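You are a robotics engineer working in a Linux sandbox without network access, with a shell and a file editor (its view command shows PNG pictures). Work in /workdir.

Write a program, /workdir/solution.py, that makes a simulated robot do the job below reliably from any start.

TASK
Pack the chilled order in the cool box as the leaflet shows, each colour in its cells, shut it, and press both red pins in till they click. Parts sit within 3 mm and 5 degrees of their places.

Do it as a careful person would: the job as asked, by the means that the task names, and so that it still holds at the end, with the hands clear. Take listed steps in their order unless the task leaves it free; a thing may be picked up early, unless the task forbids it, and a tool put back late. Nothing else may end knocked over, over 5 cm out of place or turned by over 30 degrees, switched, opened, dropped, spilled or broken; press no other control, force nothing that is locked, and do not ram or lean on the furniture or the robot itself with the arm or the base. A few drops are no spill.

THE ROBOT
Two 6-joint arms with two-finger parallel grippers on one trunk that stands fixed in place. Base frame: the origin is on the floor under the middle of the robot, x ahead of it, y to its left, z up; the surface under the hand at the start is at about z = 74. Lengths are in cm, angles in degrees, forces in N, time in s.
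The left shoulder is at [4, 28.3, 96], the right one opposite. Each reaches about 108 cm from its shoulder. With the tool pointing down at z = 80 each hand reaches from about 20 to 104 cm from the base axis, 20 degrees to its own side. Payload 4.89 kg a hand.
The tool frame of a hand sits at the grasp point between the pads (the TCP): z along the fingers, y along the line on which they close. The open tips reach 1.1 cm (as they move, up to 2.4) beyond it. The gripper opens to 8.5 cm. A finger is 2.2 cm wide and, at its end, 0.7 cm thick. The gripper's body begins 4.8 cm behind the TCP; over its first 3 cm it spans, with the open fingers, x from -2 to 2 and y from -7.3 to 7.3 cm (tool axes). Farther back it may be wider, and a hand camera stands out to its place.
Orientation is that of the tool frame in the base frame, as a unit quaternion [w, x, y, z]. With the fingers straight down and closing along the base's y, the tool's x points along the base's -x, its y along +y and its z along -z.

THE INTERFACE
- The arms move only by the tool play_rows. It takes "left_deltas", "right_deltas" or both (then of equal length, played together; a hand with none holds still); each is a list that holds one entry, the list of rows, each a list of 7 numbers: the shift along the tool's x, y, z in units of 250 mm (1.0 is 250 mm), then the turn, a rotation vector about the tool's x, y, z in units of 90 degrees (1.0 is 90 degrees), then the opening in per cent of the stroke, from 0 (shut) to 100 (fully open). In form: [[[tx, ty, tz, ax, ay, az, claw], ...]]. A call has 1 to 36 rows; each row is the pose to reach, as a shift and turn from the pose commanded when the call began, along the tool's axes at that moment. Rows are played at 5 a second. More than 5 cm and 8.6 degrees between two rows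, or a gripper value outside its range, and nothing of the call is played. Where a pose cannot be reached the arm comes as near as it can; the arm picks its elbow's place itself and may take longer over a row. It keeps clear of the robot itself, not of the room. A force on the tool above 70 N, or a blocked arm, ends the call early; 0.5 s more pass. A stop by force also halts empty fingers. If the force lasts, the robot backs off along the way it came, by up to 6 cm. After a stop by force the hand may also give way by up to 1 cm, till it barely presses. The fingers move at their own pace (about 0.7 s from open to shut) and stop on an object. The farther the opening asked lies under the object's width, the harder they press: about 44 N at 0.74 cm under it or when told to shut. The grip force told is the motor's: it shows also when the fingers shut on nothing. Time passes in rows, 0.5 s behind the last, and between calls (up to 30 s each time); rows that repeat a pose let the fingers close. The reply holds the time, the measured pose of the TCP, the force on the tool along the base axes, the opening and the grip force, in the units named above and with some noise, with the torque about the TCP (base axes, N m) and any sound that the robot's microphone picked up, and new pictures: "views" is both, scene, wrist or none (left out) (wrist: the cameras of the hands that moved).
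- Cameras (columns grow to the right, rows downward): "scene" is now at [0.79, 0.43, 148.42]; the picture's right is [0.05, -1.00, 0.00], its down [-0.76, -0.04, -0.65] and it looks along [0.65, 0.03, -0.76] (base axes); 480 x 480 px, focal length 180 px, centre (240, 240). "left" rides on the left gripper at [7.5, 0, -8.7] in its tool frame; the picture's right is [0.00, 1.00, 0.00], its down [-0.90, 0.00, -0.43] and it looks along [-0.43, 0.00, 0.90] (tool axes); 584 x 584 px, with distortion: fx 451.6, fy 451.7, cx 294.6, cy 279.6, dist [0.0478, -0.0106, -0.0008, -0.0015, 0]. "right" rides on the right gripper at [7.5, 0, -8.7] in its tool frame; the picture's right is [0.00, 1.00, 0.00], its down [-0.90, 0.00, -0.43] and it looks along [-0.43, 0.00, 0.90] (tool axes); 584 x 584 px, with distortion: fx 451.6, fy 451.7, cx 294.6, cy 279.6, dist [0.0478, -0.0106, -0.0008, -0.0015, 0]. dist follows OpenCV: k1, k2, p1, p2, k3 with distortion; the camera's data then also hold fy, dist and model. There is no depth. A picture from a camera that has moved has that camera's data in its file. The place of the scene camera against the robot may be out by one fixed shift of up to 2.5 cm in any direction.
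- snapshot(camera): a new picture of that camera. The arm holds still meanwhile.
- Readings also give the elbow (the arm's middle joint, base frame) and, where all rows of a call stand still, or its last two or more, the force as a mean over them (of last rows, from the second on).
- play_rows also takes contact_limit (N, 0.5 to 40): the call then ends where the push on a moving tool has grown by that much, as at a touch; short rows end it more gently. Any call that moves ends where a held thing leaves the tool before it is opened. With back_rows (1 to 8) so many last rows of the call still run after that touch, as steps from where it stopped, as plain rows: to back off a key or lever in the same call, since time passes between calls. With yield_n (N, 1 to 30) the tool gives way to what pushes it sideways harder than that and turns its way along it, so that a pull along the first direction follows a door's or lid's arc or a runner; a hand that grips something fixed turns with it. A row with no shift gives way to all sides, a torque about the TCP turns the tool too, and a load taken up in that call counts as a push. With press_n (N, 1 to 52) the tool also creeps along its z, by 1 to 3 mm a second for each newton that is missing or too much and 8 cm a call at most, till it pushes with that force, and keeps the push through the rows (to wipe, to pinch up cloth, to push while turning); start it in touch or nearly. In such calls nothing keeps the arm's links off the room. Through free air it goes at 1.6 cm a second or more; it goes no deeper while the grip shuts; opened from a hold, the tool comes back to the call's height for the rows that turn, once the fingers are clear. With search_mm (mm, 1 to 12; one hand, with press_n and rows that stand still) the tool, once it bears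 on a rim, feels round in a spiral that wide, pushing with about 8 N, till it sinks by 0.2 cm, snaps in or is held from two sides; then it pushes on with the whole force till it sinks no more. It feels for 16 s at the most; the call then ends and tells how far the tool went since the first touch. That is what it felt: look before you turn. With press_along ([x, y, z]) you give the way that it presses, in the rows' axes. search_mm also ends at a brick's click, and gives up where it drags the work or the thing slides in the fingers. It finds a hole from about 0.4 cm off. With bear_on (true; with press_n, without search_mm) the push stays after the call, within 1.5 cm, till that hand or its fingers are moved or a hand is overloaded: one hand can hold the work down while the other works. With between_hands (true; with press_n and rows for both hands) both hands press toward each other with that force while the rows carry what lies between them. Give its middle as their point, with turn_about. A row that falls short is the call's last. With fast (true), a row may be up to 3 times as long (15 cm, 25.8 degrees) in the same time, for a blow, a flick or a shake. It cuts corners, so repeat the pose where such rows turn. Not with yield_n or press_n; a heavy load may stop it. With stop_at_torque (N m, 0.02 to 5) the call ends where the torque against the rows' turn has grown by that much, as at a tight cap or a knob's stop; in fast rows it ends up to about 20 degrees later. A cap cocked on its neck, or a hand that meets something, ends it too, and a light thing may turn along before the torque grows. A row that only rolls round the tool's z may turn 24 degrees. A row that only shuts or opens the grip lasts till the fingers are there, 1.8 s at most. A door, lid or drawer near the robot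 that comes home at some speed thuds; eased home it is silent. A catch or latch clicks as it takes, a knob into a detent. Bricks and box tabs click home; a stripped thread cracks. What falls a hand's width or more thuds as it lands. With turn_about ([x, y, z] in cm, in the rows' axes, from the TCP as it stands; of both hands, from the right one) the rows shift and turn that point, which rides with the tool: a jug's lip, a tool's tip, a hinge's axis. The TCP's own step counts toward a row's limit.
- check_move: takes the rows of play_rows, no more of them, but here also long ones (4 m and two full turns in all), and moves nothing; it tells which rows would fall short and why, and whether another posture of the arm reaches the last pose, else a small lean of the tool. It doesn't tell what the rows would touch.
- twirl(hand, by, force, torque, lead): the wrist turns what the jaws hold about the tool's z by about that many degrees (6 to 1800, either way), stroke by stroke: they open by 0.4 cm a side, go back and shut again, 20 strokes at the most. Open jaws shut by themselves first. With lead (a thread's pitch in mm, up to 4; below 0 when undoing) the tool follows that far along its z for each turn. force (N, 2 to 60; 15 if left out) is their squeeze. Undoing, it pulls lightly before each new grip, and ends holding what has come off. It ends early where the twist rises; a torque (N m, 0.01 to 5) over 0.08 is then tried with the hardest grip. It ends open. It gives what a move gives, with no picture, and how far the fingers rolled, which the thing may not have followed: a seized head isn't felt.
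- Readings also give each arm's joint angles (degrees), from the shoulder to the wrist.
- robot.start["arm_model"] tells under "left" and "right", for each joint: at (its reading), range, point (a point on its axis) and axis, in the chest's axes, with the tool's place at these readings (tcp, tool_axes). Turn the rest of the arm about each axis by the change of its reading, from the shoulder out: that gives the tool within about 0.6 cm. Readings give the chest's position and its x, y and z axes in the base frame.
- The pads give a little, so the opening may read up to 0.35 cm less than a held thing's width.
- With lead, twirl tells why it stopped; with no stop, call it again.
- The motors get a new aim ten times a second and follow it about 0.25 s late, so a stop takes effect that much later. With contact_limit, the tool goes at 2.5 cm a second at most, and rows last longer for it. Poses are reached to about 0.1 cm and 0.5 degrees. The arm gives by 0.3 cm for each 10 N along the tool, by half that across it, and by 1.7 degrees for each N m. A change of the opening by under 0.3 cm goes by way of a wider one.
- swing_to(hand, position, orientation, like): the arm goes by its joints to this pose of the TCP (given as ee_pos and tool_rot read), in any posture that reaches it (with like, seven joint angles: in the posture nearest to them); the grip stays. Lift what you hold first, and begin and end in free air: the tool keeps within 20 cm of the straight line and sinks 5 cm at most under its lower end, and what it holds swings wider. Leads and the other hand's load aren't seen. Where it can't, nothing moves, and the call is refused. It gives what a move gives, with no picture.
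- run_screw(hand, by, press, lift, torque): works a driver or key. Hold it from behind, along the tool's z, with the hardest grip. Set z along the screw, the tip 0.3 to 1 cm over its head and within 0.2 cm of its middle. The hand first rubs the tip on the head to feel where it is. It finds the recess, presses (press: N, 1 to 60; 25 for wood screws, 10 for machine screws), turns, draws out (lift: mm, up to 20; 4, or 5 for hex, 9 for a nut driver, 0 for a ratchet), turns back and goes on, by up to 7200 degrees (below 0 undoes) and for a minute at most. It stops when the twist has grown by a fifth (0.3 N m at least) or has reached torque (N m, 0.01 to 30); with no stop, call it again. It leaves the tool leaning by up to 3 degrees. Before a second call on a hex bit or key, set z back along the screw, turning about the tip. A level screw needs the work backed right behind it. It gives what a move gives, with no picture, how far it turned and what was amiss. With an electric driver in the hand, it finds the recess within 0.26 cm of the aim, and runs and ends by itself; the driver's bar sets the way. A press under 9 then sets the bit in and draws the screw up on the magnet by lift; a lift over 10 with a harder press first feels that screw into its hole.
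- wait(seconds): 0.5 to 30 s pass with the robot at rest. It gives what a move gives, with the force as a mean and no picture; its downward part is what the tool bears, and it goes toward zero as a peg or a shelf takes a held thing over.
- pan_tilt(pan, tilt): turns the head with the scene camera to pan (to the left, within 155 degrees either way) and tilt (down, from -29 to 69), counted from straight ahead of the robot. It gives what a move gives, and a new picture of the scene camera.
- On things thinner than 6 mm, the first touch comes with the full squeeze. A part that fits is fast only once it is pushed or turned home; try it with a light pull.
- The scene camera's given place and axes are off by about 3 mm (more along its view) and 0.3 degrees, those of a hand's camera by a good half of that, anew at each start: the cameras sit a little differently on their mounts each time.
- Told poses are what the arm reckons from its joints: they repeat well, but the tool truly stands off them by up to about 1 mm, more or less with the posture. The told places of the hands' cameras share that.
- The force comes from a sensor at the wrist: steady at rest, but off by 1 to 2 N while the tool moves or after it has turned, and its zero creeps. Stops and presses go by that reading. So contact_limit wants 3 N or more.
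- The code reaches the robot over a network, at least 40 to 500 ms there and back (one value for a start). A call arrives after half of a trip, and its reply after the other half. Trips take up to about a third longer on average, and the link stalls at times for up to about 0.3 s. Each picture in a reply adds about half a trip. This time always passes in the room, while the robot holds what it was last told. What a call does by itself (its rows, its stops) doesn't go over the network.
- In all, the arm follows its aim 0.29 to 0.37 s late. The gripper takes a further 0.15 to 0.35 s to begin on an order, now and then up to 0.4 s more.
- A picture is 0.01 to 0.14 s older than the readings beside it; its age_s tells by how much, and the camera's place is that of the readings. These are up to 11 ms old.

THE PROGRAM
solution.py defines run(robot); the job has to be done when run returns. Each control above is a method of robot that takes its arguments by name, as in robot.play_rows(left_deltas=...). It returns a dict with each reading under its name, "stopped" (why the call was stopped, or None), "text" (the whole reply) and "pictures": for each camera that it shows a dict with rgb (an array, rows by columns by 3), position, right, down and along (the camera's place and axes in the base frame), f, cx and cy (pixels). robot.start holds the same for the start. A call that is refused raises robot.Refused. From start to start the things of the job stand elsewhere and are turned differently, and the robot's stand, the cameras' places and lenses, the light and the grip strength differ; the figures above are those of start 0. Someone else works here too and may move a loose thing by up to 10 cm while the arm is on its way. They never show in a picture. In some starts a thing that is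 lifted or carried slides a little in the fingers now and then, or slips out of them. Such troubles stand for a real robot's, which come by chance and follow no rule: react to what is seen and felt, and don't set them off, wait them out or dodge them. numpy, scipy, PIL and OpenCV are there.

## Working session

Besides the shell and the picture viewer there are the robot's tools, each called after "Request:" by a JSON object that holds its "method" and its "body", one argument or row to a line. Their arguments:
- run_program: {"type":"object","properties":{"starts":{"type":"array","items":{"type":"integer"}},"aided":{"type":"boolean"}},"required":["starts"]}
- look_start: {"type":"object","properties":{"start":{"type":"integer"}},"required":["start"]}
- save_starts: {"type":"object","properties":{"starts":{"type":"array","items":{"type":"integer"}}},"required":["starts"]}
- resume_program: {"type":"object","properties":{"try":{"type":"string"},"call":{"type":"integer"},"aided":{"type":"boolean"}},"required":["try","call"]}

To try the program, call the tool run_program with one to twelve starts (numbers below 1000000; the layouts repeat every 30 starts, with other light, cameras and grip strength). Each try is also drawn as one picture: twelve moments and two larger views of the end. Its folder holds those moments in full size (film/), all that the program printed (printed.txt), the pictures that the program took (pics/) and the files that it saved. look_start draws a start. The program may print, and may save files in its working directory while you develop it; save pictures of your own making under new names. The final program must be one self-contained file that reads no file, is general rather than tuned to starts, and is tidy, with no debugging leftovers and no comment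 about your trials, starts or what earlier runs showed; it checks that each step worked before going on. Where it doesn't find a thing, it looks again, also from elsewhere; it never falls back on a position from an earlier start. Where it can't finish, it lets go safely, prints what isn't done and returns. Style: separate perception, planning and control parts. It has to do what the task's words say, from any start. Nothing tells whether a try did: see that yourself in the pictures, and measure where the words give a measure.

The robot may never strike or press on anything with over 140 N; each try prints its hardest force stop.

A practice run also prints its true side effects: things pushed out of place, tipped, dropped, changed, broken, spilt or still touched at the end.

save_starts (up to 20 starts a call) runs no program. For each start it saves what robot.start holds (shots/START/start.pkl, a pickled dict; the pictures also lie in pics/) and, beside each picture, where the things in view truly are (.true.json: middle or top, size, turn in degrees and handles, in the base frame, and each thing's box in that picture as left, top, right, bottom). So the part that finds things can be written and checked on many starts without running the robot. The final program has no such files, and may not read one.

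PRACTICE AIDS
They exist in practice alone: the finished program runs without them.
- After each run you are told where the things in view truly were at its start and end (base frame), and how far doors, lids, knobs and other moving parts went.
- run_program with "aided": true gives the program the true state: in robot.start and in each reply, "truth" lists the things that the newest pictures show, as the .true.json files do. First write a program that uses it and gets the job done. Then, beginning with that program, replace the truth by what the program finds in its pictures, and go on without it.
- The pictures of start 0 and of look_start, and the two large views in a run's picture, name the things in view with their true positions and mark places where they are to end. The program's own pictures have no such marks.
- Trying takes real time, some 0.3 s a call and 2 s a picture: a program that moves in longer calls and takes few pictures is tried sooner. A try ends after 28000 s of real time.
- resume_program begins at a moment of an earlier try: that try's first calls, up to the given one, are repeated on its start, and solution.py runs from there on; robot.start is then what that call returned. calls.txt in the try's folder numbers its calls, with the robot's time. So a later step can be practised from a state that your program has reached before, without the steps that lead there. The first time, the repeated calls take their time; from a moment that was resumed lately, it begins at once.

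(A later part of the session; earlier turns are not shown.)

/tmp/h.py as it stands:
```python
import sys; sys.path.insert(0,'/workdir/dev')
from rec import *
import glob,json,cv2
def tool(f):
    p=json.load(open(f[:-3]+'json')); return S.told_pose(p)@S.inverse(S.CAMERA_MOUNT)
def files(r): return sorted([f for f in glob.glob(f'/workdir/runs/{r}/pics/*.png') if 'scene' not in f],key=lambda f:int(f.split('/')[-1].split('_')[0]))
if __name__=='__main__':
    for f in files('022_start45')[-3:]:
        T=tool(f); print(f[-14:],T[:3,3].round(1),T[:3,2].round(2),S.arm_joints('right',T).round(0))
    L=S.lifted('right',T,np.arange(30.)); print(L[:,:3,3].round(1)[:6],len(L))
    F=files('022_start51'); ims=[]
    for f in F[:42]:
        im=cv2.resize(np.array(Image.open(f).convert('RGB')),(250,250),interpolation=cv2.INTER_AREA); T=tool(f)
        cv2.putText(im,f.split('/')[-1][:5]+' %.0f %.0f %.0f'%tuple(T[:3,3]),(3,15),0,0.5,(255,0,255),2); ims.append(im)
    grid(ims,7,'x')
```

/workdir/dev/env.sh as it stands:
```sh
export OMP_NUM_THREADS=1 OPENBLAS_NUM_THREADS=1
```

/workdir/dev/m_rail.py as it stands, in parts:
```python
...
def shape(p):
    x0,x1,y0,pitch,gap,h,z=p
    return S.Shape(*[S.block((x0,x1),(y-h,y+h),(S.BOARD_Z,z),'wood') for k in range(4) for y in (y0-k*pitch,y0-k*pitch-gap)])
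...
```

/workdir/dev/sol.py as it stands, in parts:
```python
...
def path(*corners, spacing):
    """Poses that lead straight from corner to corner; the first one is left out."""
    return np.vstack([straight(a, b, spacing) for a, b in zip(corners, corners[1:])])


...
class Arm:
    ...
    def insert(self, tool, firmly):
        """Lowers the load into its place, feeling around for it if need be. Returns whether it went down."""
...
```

```bash
cd /workdir; . dev/env.sh; ls runs/025_start75/film; grep -n "^LEAFLET" -A16 src/20_models.py; python3 - <<'E'
import sys; sys.path.insert(0,'/tmp')
from h import *
import numpy as np
starts=[75,81,52,53,54,55,56,57,58,59]
ims=[]
for s in starts:
    F=files(f'025_start{s}')
    # last picture with fingers not holding the lid, over the box, that shows most cap colours
    best=None
    for f in F[-14:]:
        im=cv2.imread(f); hsv=cv2.cvtColor(im,cv2.COLOR_BGR2HSV)
        org=((hsv[...,0]>5)&(hsv[...,0]<18)&(hsv[...,1]>190)&(hsv[...,2]>90)).sum()
        pur=((hsv[...,0]>130)&(hsv[...,0]<165)&(hsv[...,1]>110)).sum()
        if org>2500 and pur>800: best=f
    im=cv2.imread(best); T=tool(best)
    cv2.putText(im,f'{s} '+best.split('/')[-1],(5,22),0,0.8,(255,0,255),2); ims.append(cv2.resize(im,(490,490),interpolation=cv2.INTER_AREA))
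while len(ims)%4: ims.append(np.zeros_like(ims[0]))
cv2.imwrite('/tmp/contents.png',np.vstack([np.hstack(ims[i:i+4]) for i in range(0,len(ims),4)]))
E
```

```text
00_0s.png
01_28s.png
02_73s.png
03_131s.png
04_168s.png
05_242s.png
06_308s.png
07_430s.png
08_539s.png
09_667s.png
10_924s.png
11_1004s.png
123:LEAFLET = [
124-    (BROWN, [cell(side / 2, 0) @ turn("z", 90) for side in (1, -1)]),
125-    (YELLOW, [cell(0, side / 2) for side in (1, -1)]),
126-    (ICE, [shift(x, y, FLOOR_Z) @ turn("z", 90) for y in (8.3, -8.3) for x in (3.23, -3.23)]),
127-    (LOGGER, [cell(0, 0)]),
128-    (KALE, [cell(1, 0), cell(-1, 0)]),
129-    (BEET, [cell(0, 1), cell(0, -1)]),
130-    (CARROT, [cell(row, column) for row in (1, -1) for column in (1, -1)]),
131-    (LID, [shift(0, 0, LID_Z)]),
132-    (PIN, [shift(0, side * HOLE_Y, LID_Z + LID_EAR - PIN.entry + PIN_TRAVEL) for side in (-1, 1)]),
133-]
134-
135-# The racks and holders in which the parts stand that cannot safely stand by themselves.
136-SOCKETS = {kind: [shift(x, y, BOARD_Z) @ turn("z", 90) for x, y in STRIP_RACKS[kind.name]] for kind in STRIPS}
137-SOCKETS[PIN] = [shift(x, y, HOLDER_Z - PIN.entry) for x, y in PIN_HOLDERS]
138-
139-
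--
171:LEAFLET_STAND = Shape(Piece([(x, y, z) for y in (-22.8, 19.2) for x, z in ((11.2, 74.0), (25.8, 100.6), (30.0, 74.0))],
172-                            "white"))
173-ROOM = [Shape(block((-160.0, -33.0), (-110.0, -63.8), (0.0, 200.0))),       # storage rack
174-        Shape(block((32.0, 60.0), (-110.0, 150.0), (0.0, 200.0))),          # back wall
175-        Shape(block((-160.0, 60.0), (-130.0, -100.0), (0.0, 200.0))),       # side wall
176-        Shape(block((-10.0, 60.0), (-70.0, 150.0), (144.0, 200.0)))]        # wall shelf
177-FITTINGS = fittings()
178-ON_TABLE = [BOX, LEAFLET_STAND, *FITTINGS]
179-LID_HOLES = [Shape(hole(0.0, side * HOLE_Y, LID_Z + LID_EAR)) for side in (-1, 1)]
180-CLUTTER = Shape(block(TABLE_X, TABLE_Y, (TABLE_Z, 85.0)))                   # where loose things may be
181-
182-SIDES = {"left": 1, "right": -1}
183-UPPER_ARM, FOREARM, ARM_OFFSET, WRIST_LINK, HAND_LINK = 42.5, 39.2, 13.4, 10.0, 24.2
184-JOINT_LOW = np.array([-100.0, -60.0, 14.0, -50.0, 22.0, -168.0])
185-JOINT_HIGH = np.array([100.0, 100.0, 152.0, 260.0, 158.0, 168.0])
186-STROKE = 8.5
187-POINTING_DOWN = turn("y", 180)[ WARN:0@0.721] global loadsave.cpp:275 findDecoder imread_(''): can't open/read file: check file path/integrity
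Traceback (most recent call last):
  File "<stdin>", line 15, in <module>
  File "/tmp/h.py", line 5, in tool
    p=json.load(open(f[:-3]+'json')); return S.told_pose(p)@S.inverse(S.CAMERA_MOUNT)
                     ~^^^^^
TypeError: 'NoneType' object is not subscriptable
```

View /tmp/contents.png

```text
The path /tmp/contents.png does not exist. Please provide a valid path.
```

View /workdir/runs/025_start56/film.png

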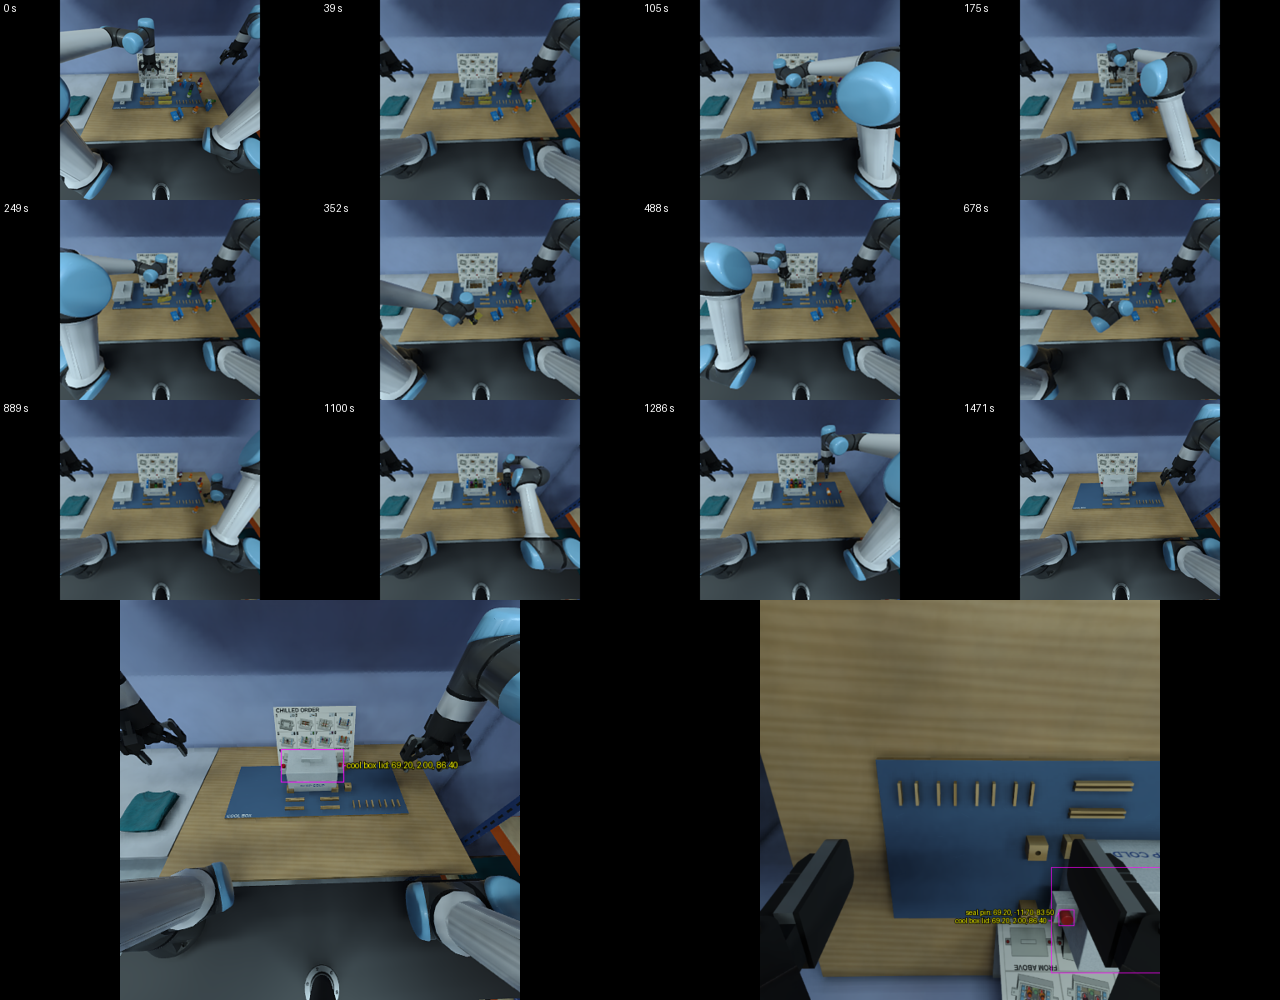

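```bash
cd /workdir; . dev/env.sh; python3 - <<'E'
import sys; sys.path.insert(0,'/tmp')
from h import *
import numpy as np
box={75:(74.3,7),81:(69.2,12),52:(79.3,11.9),53:(74.4,6.9),54:(84.3,7),55:(74.3,7),56:(69.2,2),57:(79.3,7.1),58:(74.2,12.1),59:(79.4,6.9)}
ims=[];ends=[];leaf=[]
for s,b in box.items():
    F=files(f'025_start{s}'); best=None
    for f in F[-25:]:
        T=tool(f); d=np.abs(T[:2,3]-b)
        if 2.5<d[0]<7 and 2.5<d[1]<7: best=f
    im=cv2.imread(best); im=np.clip(im*(150/np.percentile(im,85)),0,255).astype(np.uint8)
    cv2.putText(im,f'{s} '+best.split('/')[-1],(5,22),0,0.8,(255,0,255),2); ims.append(cv2.resize(im,(490,490),interpolation=cv2.INTER_AREA))
    e=cv2.imread(sorted(glob.glob(f'runs/025_start{s}/film/*.png'))[-1]); print(s,e.shape,best)
    ends.append((s,e))
for s in (58,59):
    F=files(f'025_start{s}')
    im=cv2.imread(F[2]); im=cv2.resize(cv2.rotate(im,cv2.ROTATE_180)[0:300,140:440],(490,490),interpolation=cv2.INTER_CUBIC)
    cv2.putText(im,f'{s} leaflet',(5,22),0,0.8,(255,0,255),2); ims.append(im)
cv2.imwrite('/tmp/contents.png',np.vstack([np.hstack(ims[i:i+4]) for i in range(0,len(ims),4)]))
out=[]
for s,e in ends:
    h,w=e.shape[:2]; c=cv2.resize(e[int(h*.22):int(h*.62),int(w*.28):int(w*.68)],(390,390),interpolation=cv2.INTER_CUBIC); cv2.putText(c,str(s),(5,22),0,0.8,(255,0,255),2); out.append(c)
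cv2.imwrite('/tmp/ends.png',np.vstack([np.hstack(out[:5]),np.hstack(out[5:])]))
E
```

```text
75 (400, 640, 3) /workdir/runs/025_start75/pics/308_left.png
81 (400, 640, 3) /workdir/runs/025_start81/pics/374_left.png
52 (400, 640, 3) /workdir/runs/025_start52/pics/322_right.png
53 (400, 640, 3) /workdir/runs/025_start53/pics/446_left.png[ WARN:0@0.580] global loadsave.cpp:275 findDecoder imread_(''): can't open/read file: check file path/integrity
Traceback (most recent call last):
  File "<stdin>", line 11, in <module>
TypeError: unsupported operand type(s) for -: 'NoneType' and 'NoneType'
```

View /tmp/contents.png

```text
The path /tmp/contents.png does not exist. Please provide a valid path.
```

View /tmp/ends.png

```text
The path /tmp/ends.png does not exist. Please provide a valid path.
```

```bash
cd /workdir; . dev/env.sh; python3 - <<'E'
import sys; sys.path.insert(0,'/tmp')
from h import *
import numpy as np
box={75:(74.3,7),81:(69.2,12),52:(79.3,11.9),53:(74.4,6.9),54:(84.3,7),55:(74.3,7),56:(69.2,2),57:(79.3,7.1),58:(74.2,12.1),59:(79.4,6.9)}
ims=[];out=[]
for s,b in box.items():
    F=files(f'025_start{s}'); T=[tool(f) for f in F]
    lid=[k for k in range(len(F)-30,len(F)) if T[k][1,3]-b[1]>22]
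    first=lid[-1]
    while first-1 in lid: first-=1
    best=F[first-1]
    im=cv2.imread(best); im=np.clip(im*(160/np.percentile(im,90)),0,255).astype(np.uint8)
    cv2.putText(im,f'{s} '+best.split('/')[-1],(5,22),0,0.8,(255,0,255),2); ims.append(cv2.resize(im,(490,490),interpolation=cv2.INTER_AREA))
    e=cv2.imread(f'runs/025_start{s}/film.png')[600:1000,120:520]
    c=cv2.resize(e[70:250,110:290],(390,390),interpolation=cv2.INTER_CUBIC); cv2.putText(c,str(s),(5,22),0,0.8,(255,0,255),2); out.append(c)
for s in (58,59):
    F=files(f'025_start{s}')
    im=cv2.resize(cv2.rotate(cv2.imread(F[2]),cv2.ROTATE_180)[0:300,140:440],(490,490),interpolation=cv2.INTER_CUBIC)
    cv2.putText(im,f'{s} leaflet',(5,22),0,0.8,(255,0,255),2); ims.append(im)
cv2.imwrite('/tmp/contents.png',np.vstack([np.hstack(ims[i:i+4]) for i in range(0,len(ims),4)]))
cv2.imwrite('/tmp/ends.png',np.vstack([np.hstack(out[:5]),np.hstack(out[5:])]))
E
```

```text
(no output)
```

View /tmp/contents.png

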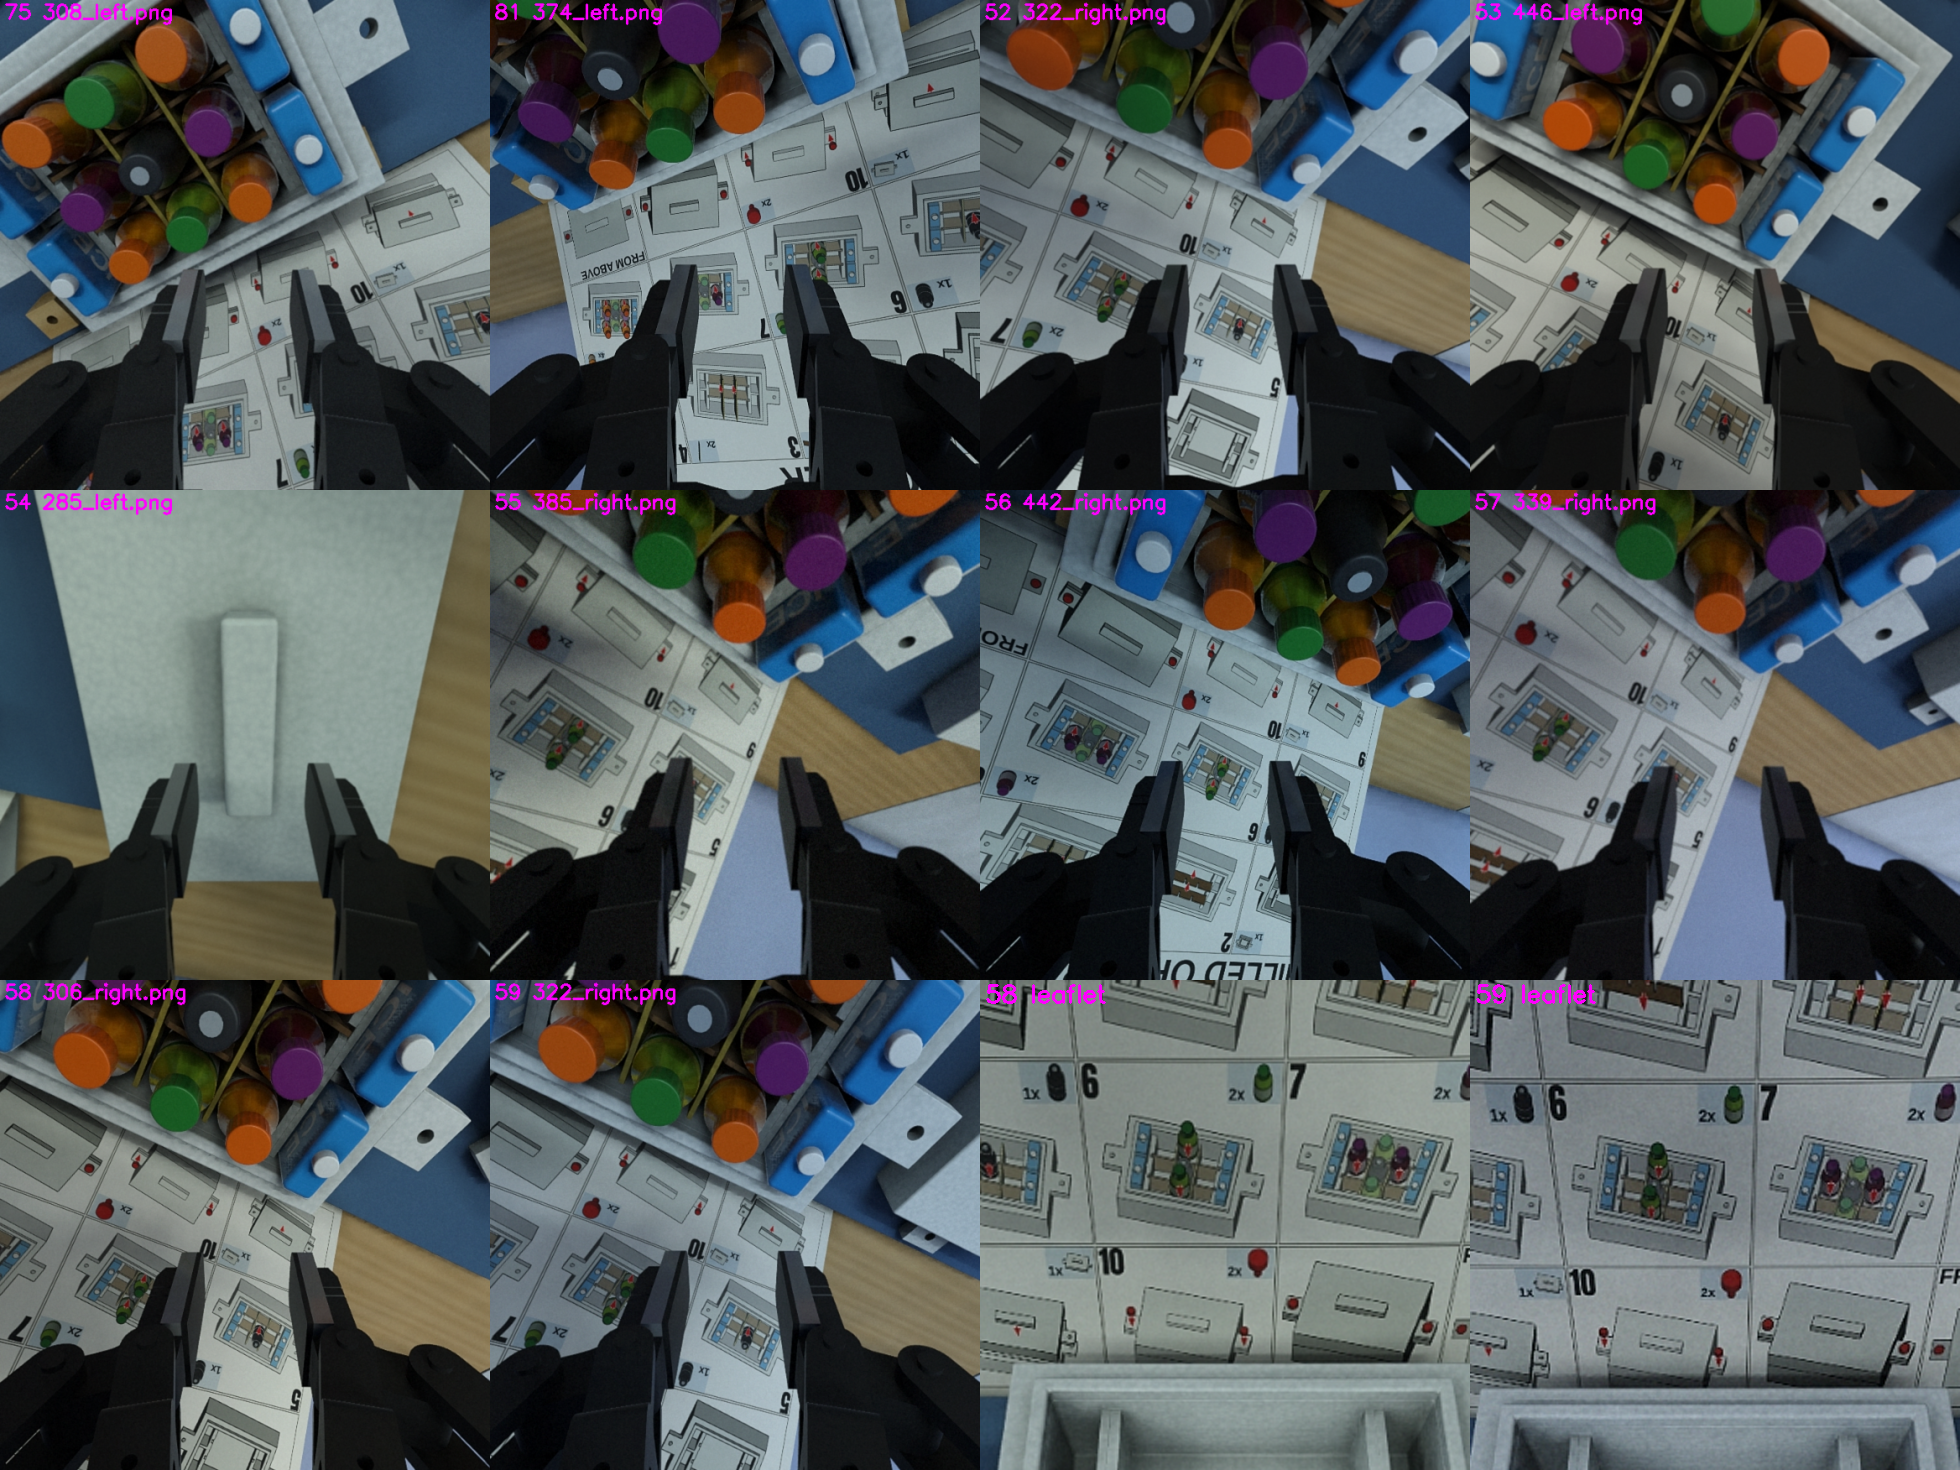

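View /tmp/ends.png

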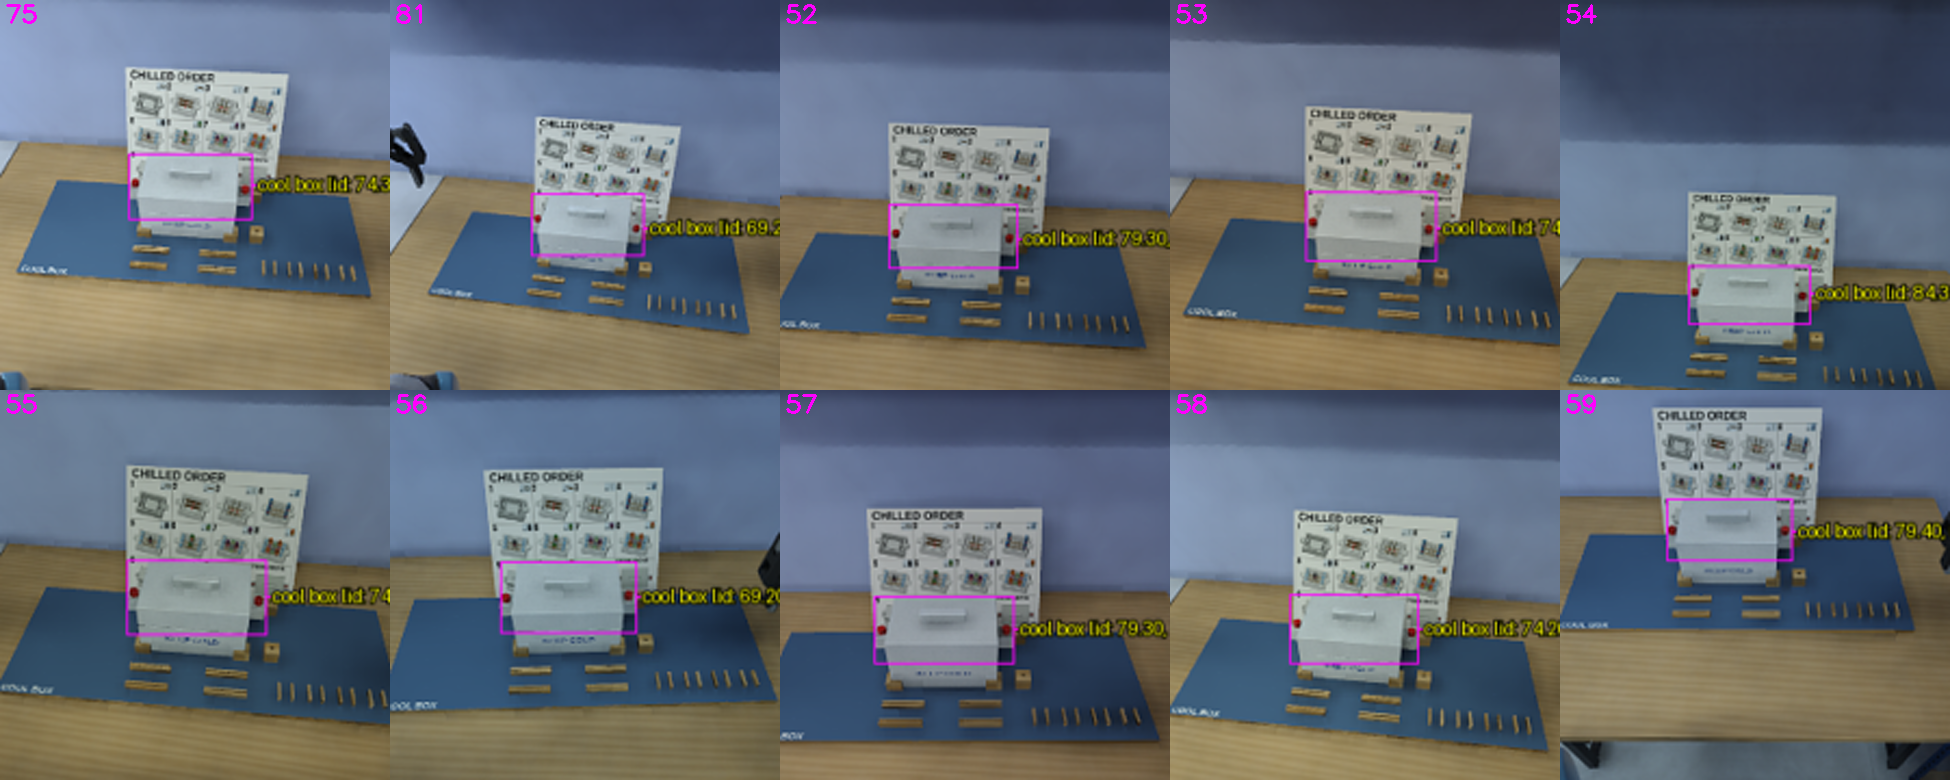

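```bash
cd /workdir; . dev/env.sh; python3 - <<'E'
import sys; sys.path.insert(0,'/tmp')
from h import *
import numpy as np
F=[f for f in files('025_start54') if 235<int(f.split('/')[-1][:3])<345]
F=[f for f in F if np.abs(tool(f)[:2,3]-(84.3,7)).max()<12][-8:]
ims=[]
for f in F:
    im=cv2.imread(f); cv2.putText(im,f.split('/')[-1],(5,22),0,0.8,(255,0,255),2); ims.append(cv2.resize(im,(420,420),interpolation=cv2.INTER_AREA))
while len(ims)%4: ims.append(np.zeros_like(ims[0]))
cv2.imwrite('/tmp/c54.png',np.vstack([np.hstack(ims[i:i+4]) for i in range(0,len(ims),4)]))
E
cmp solution.py runs/025_start59/solution.py && echo same; grep -nE "open\(|np\.load|imread|imwrite|pickle|truth|\.save\(" solution.py; wc -l solution.py
```

```text
same
2436 solution.py
```

View /tmp/c54.png

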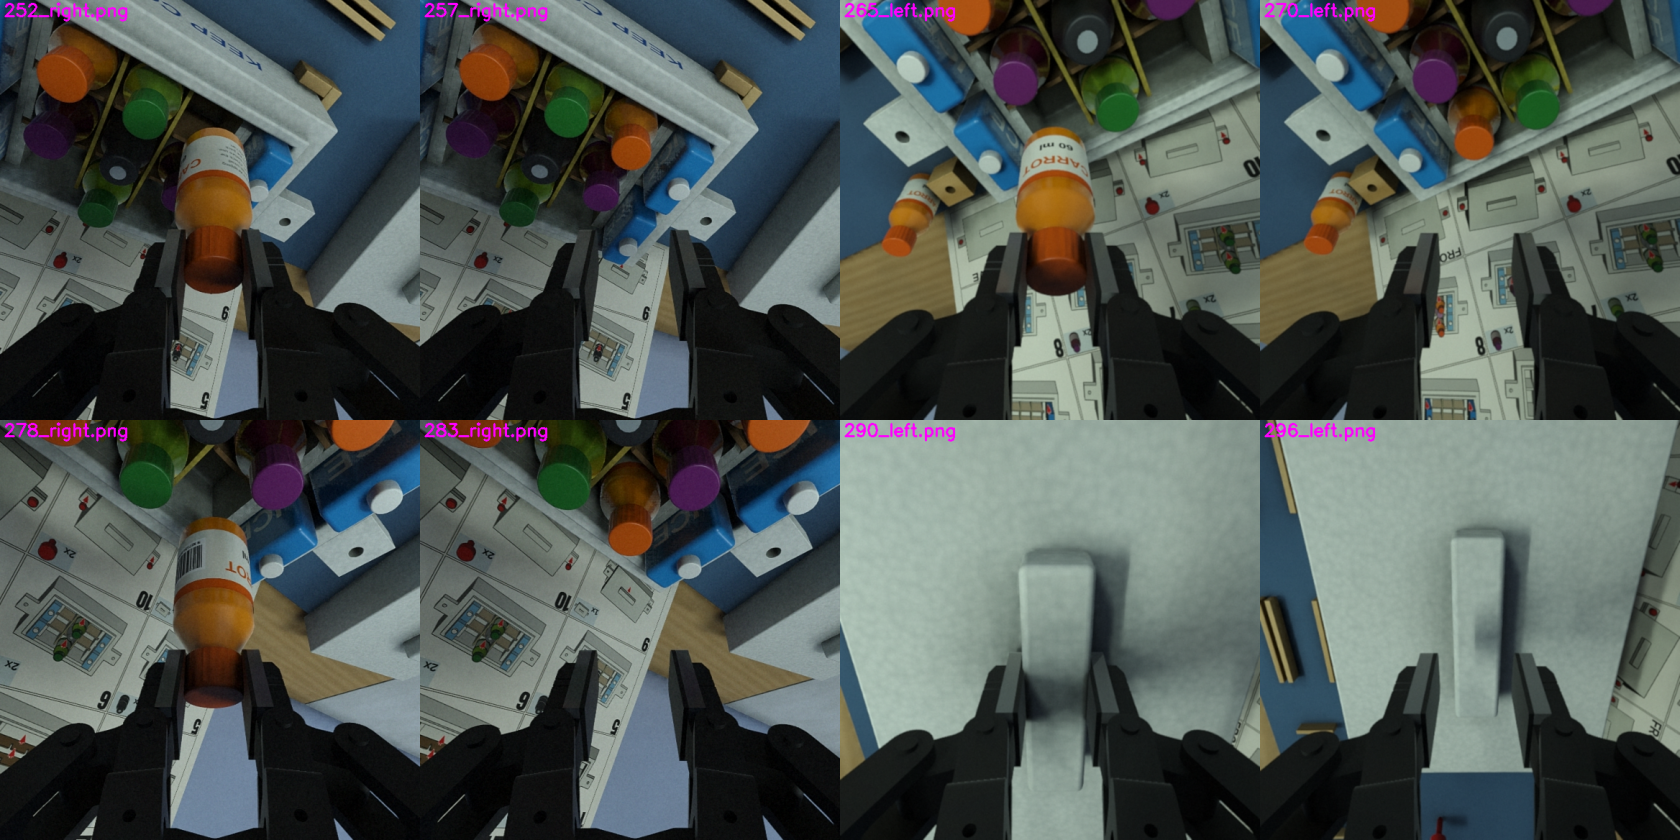

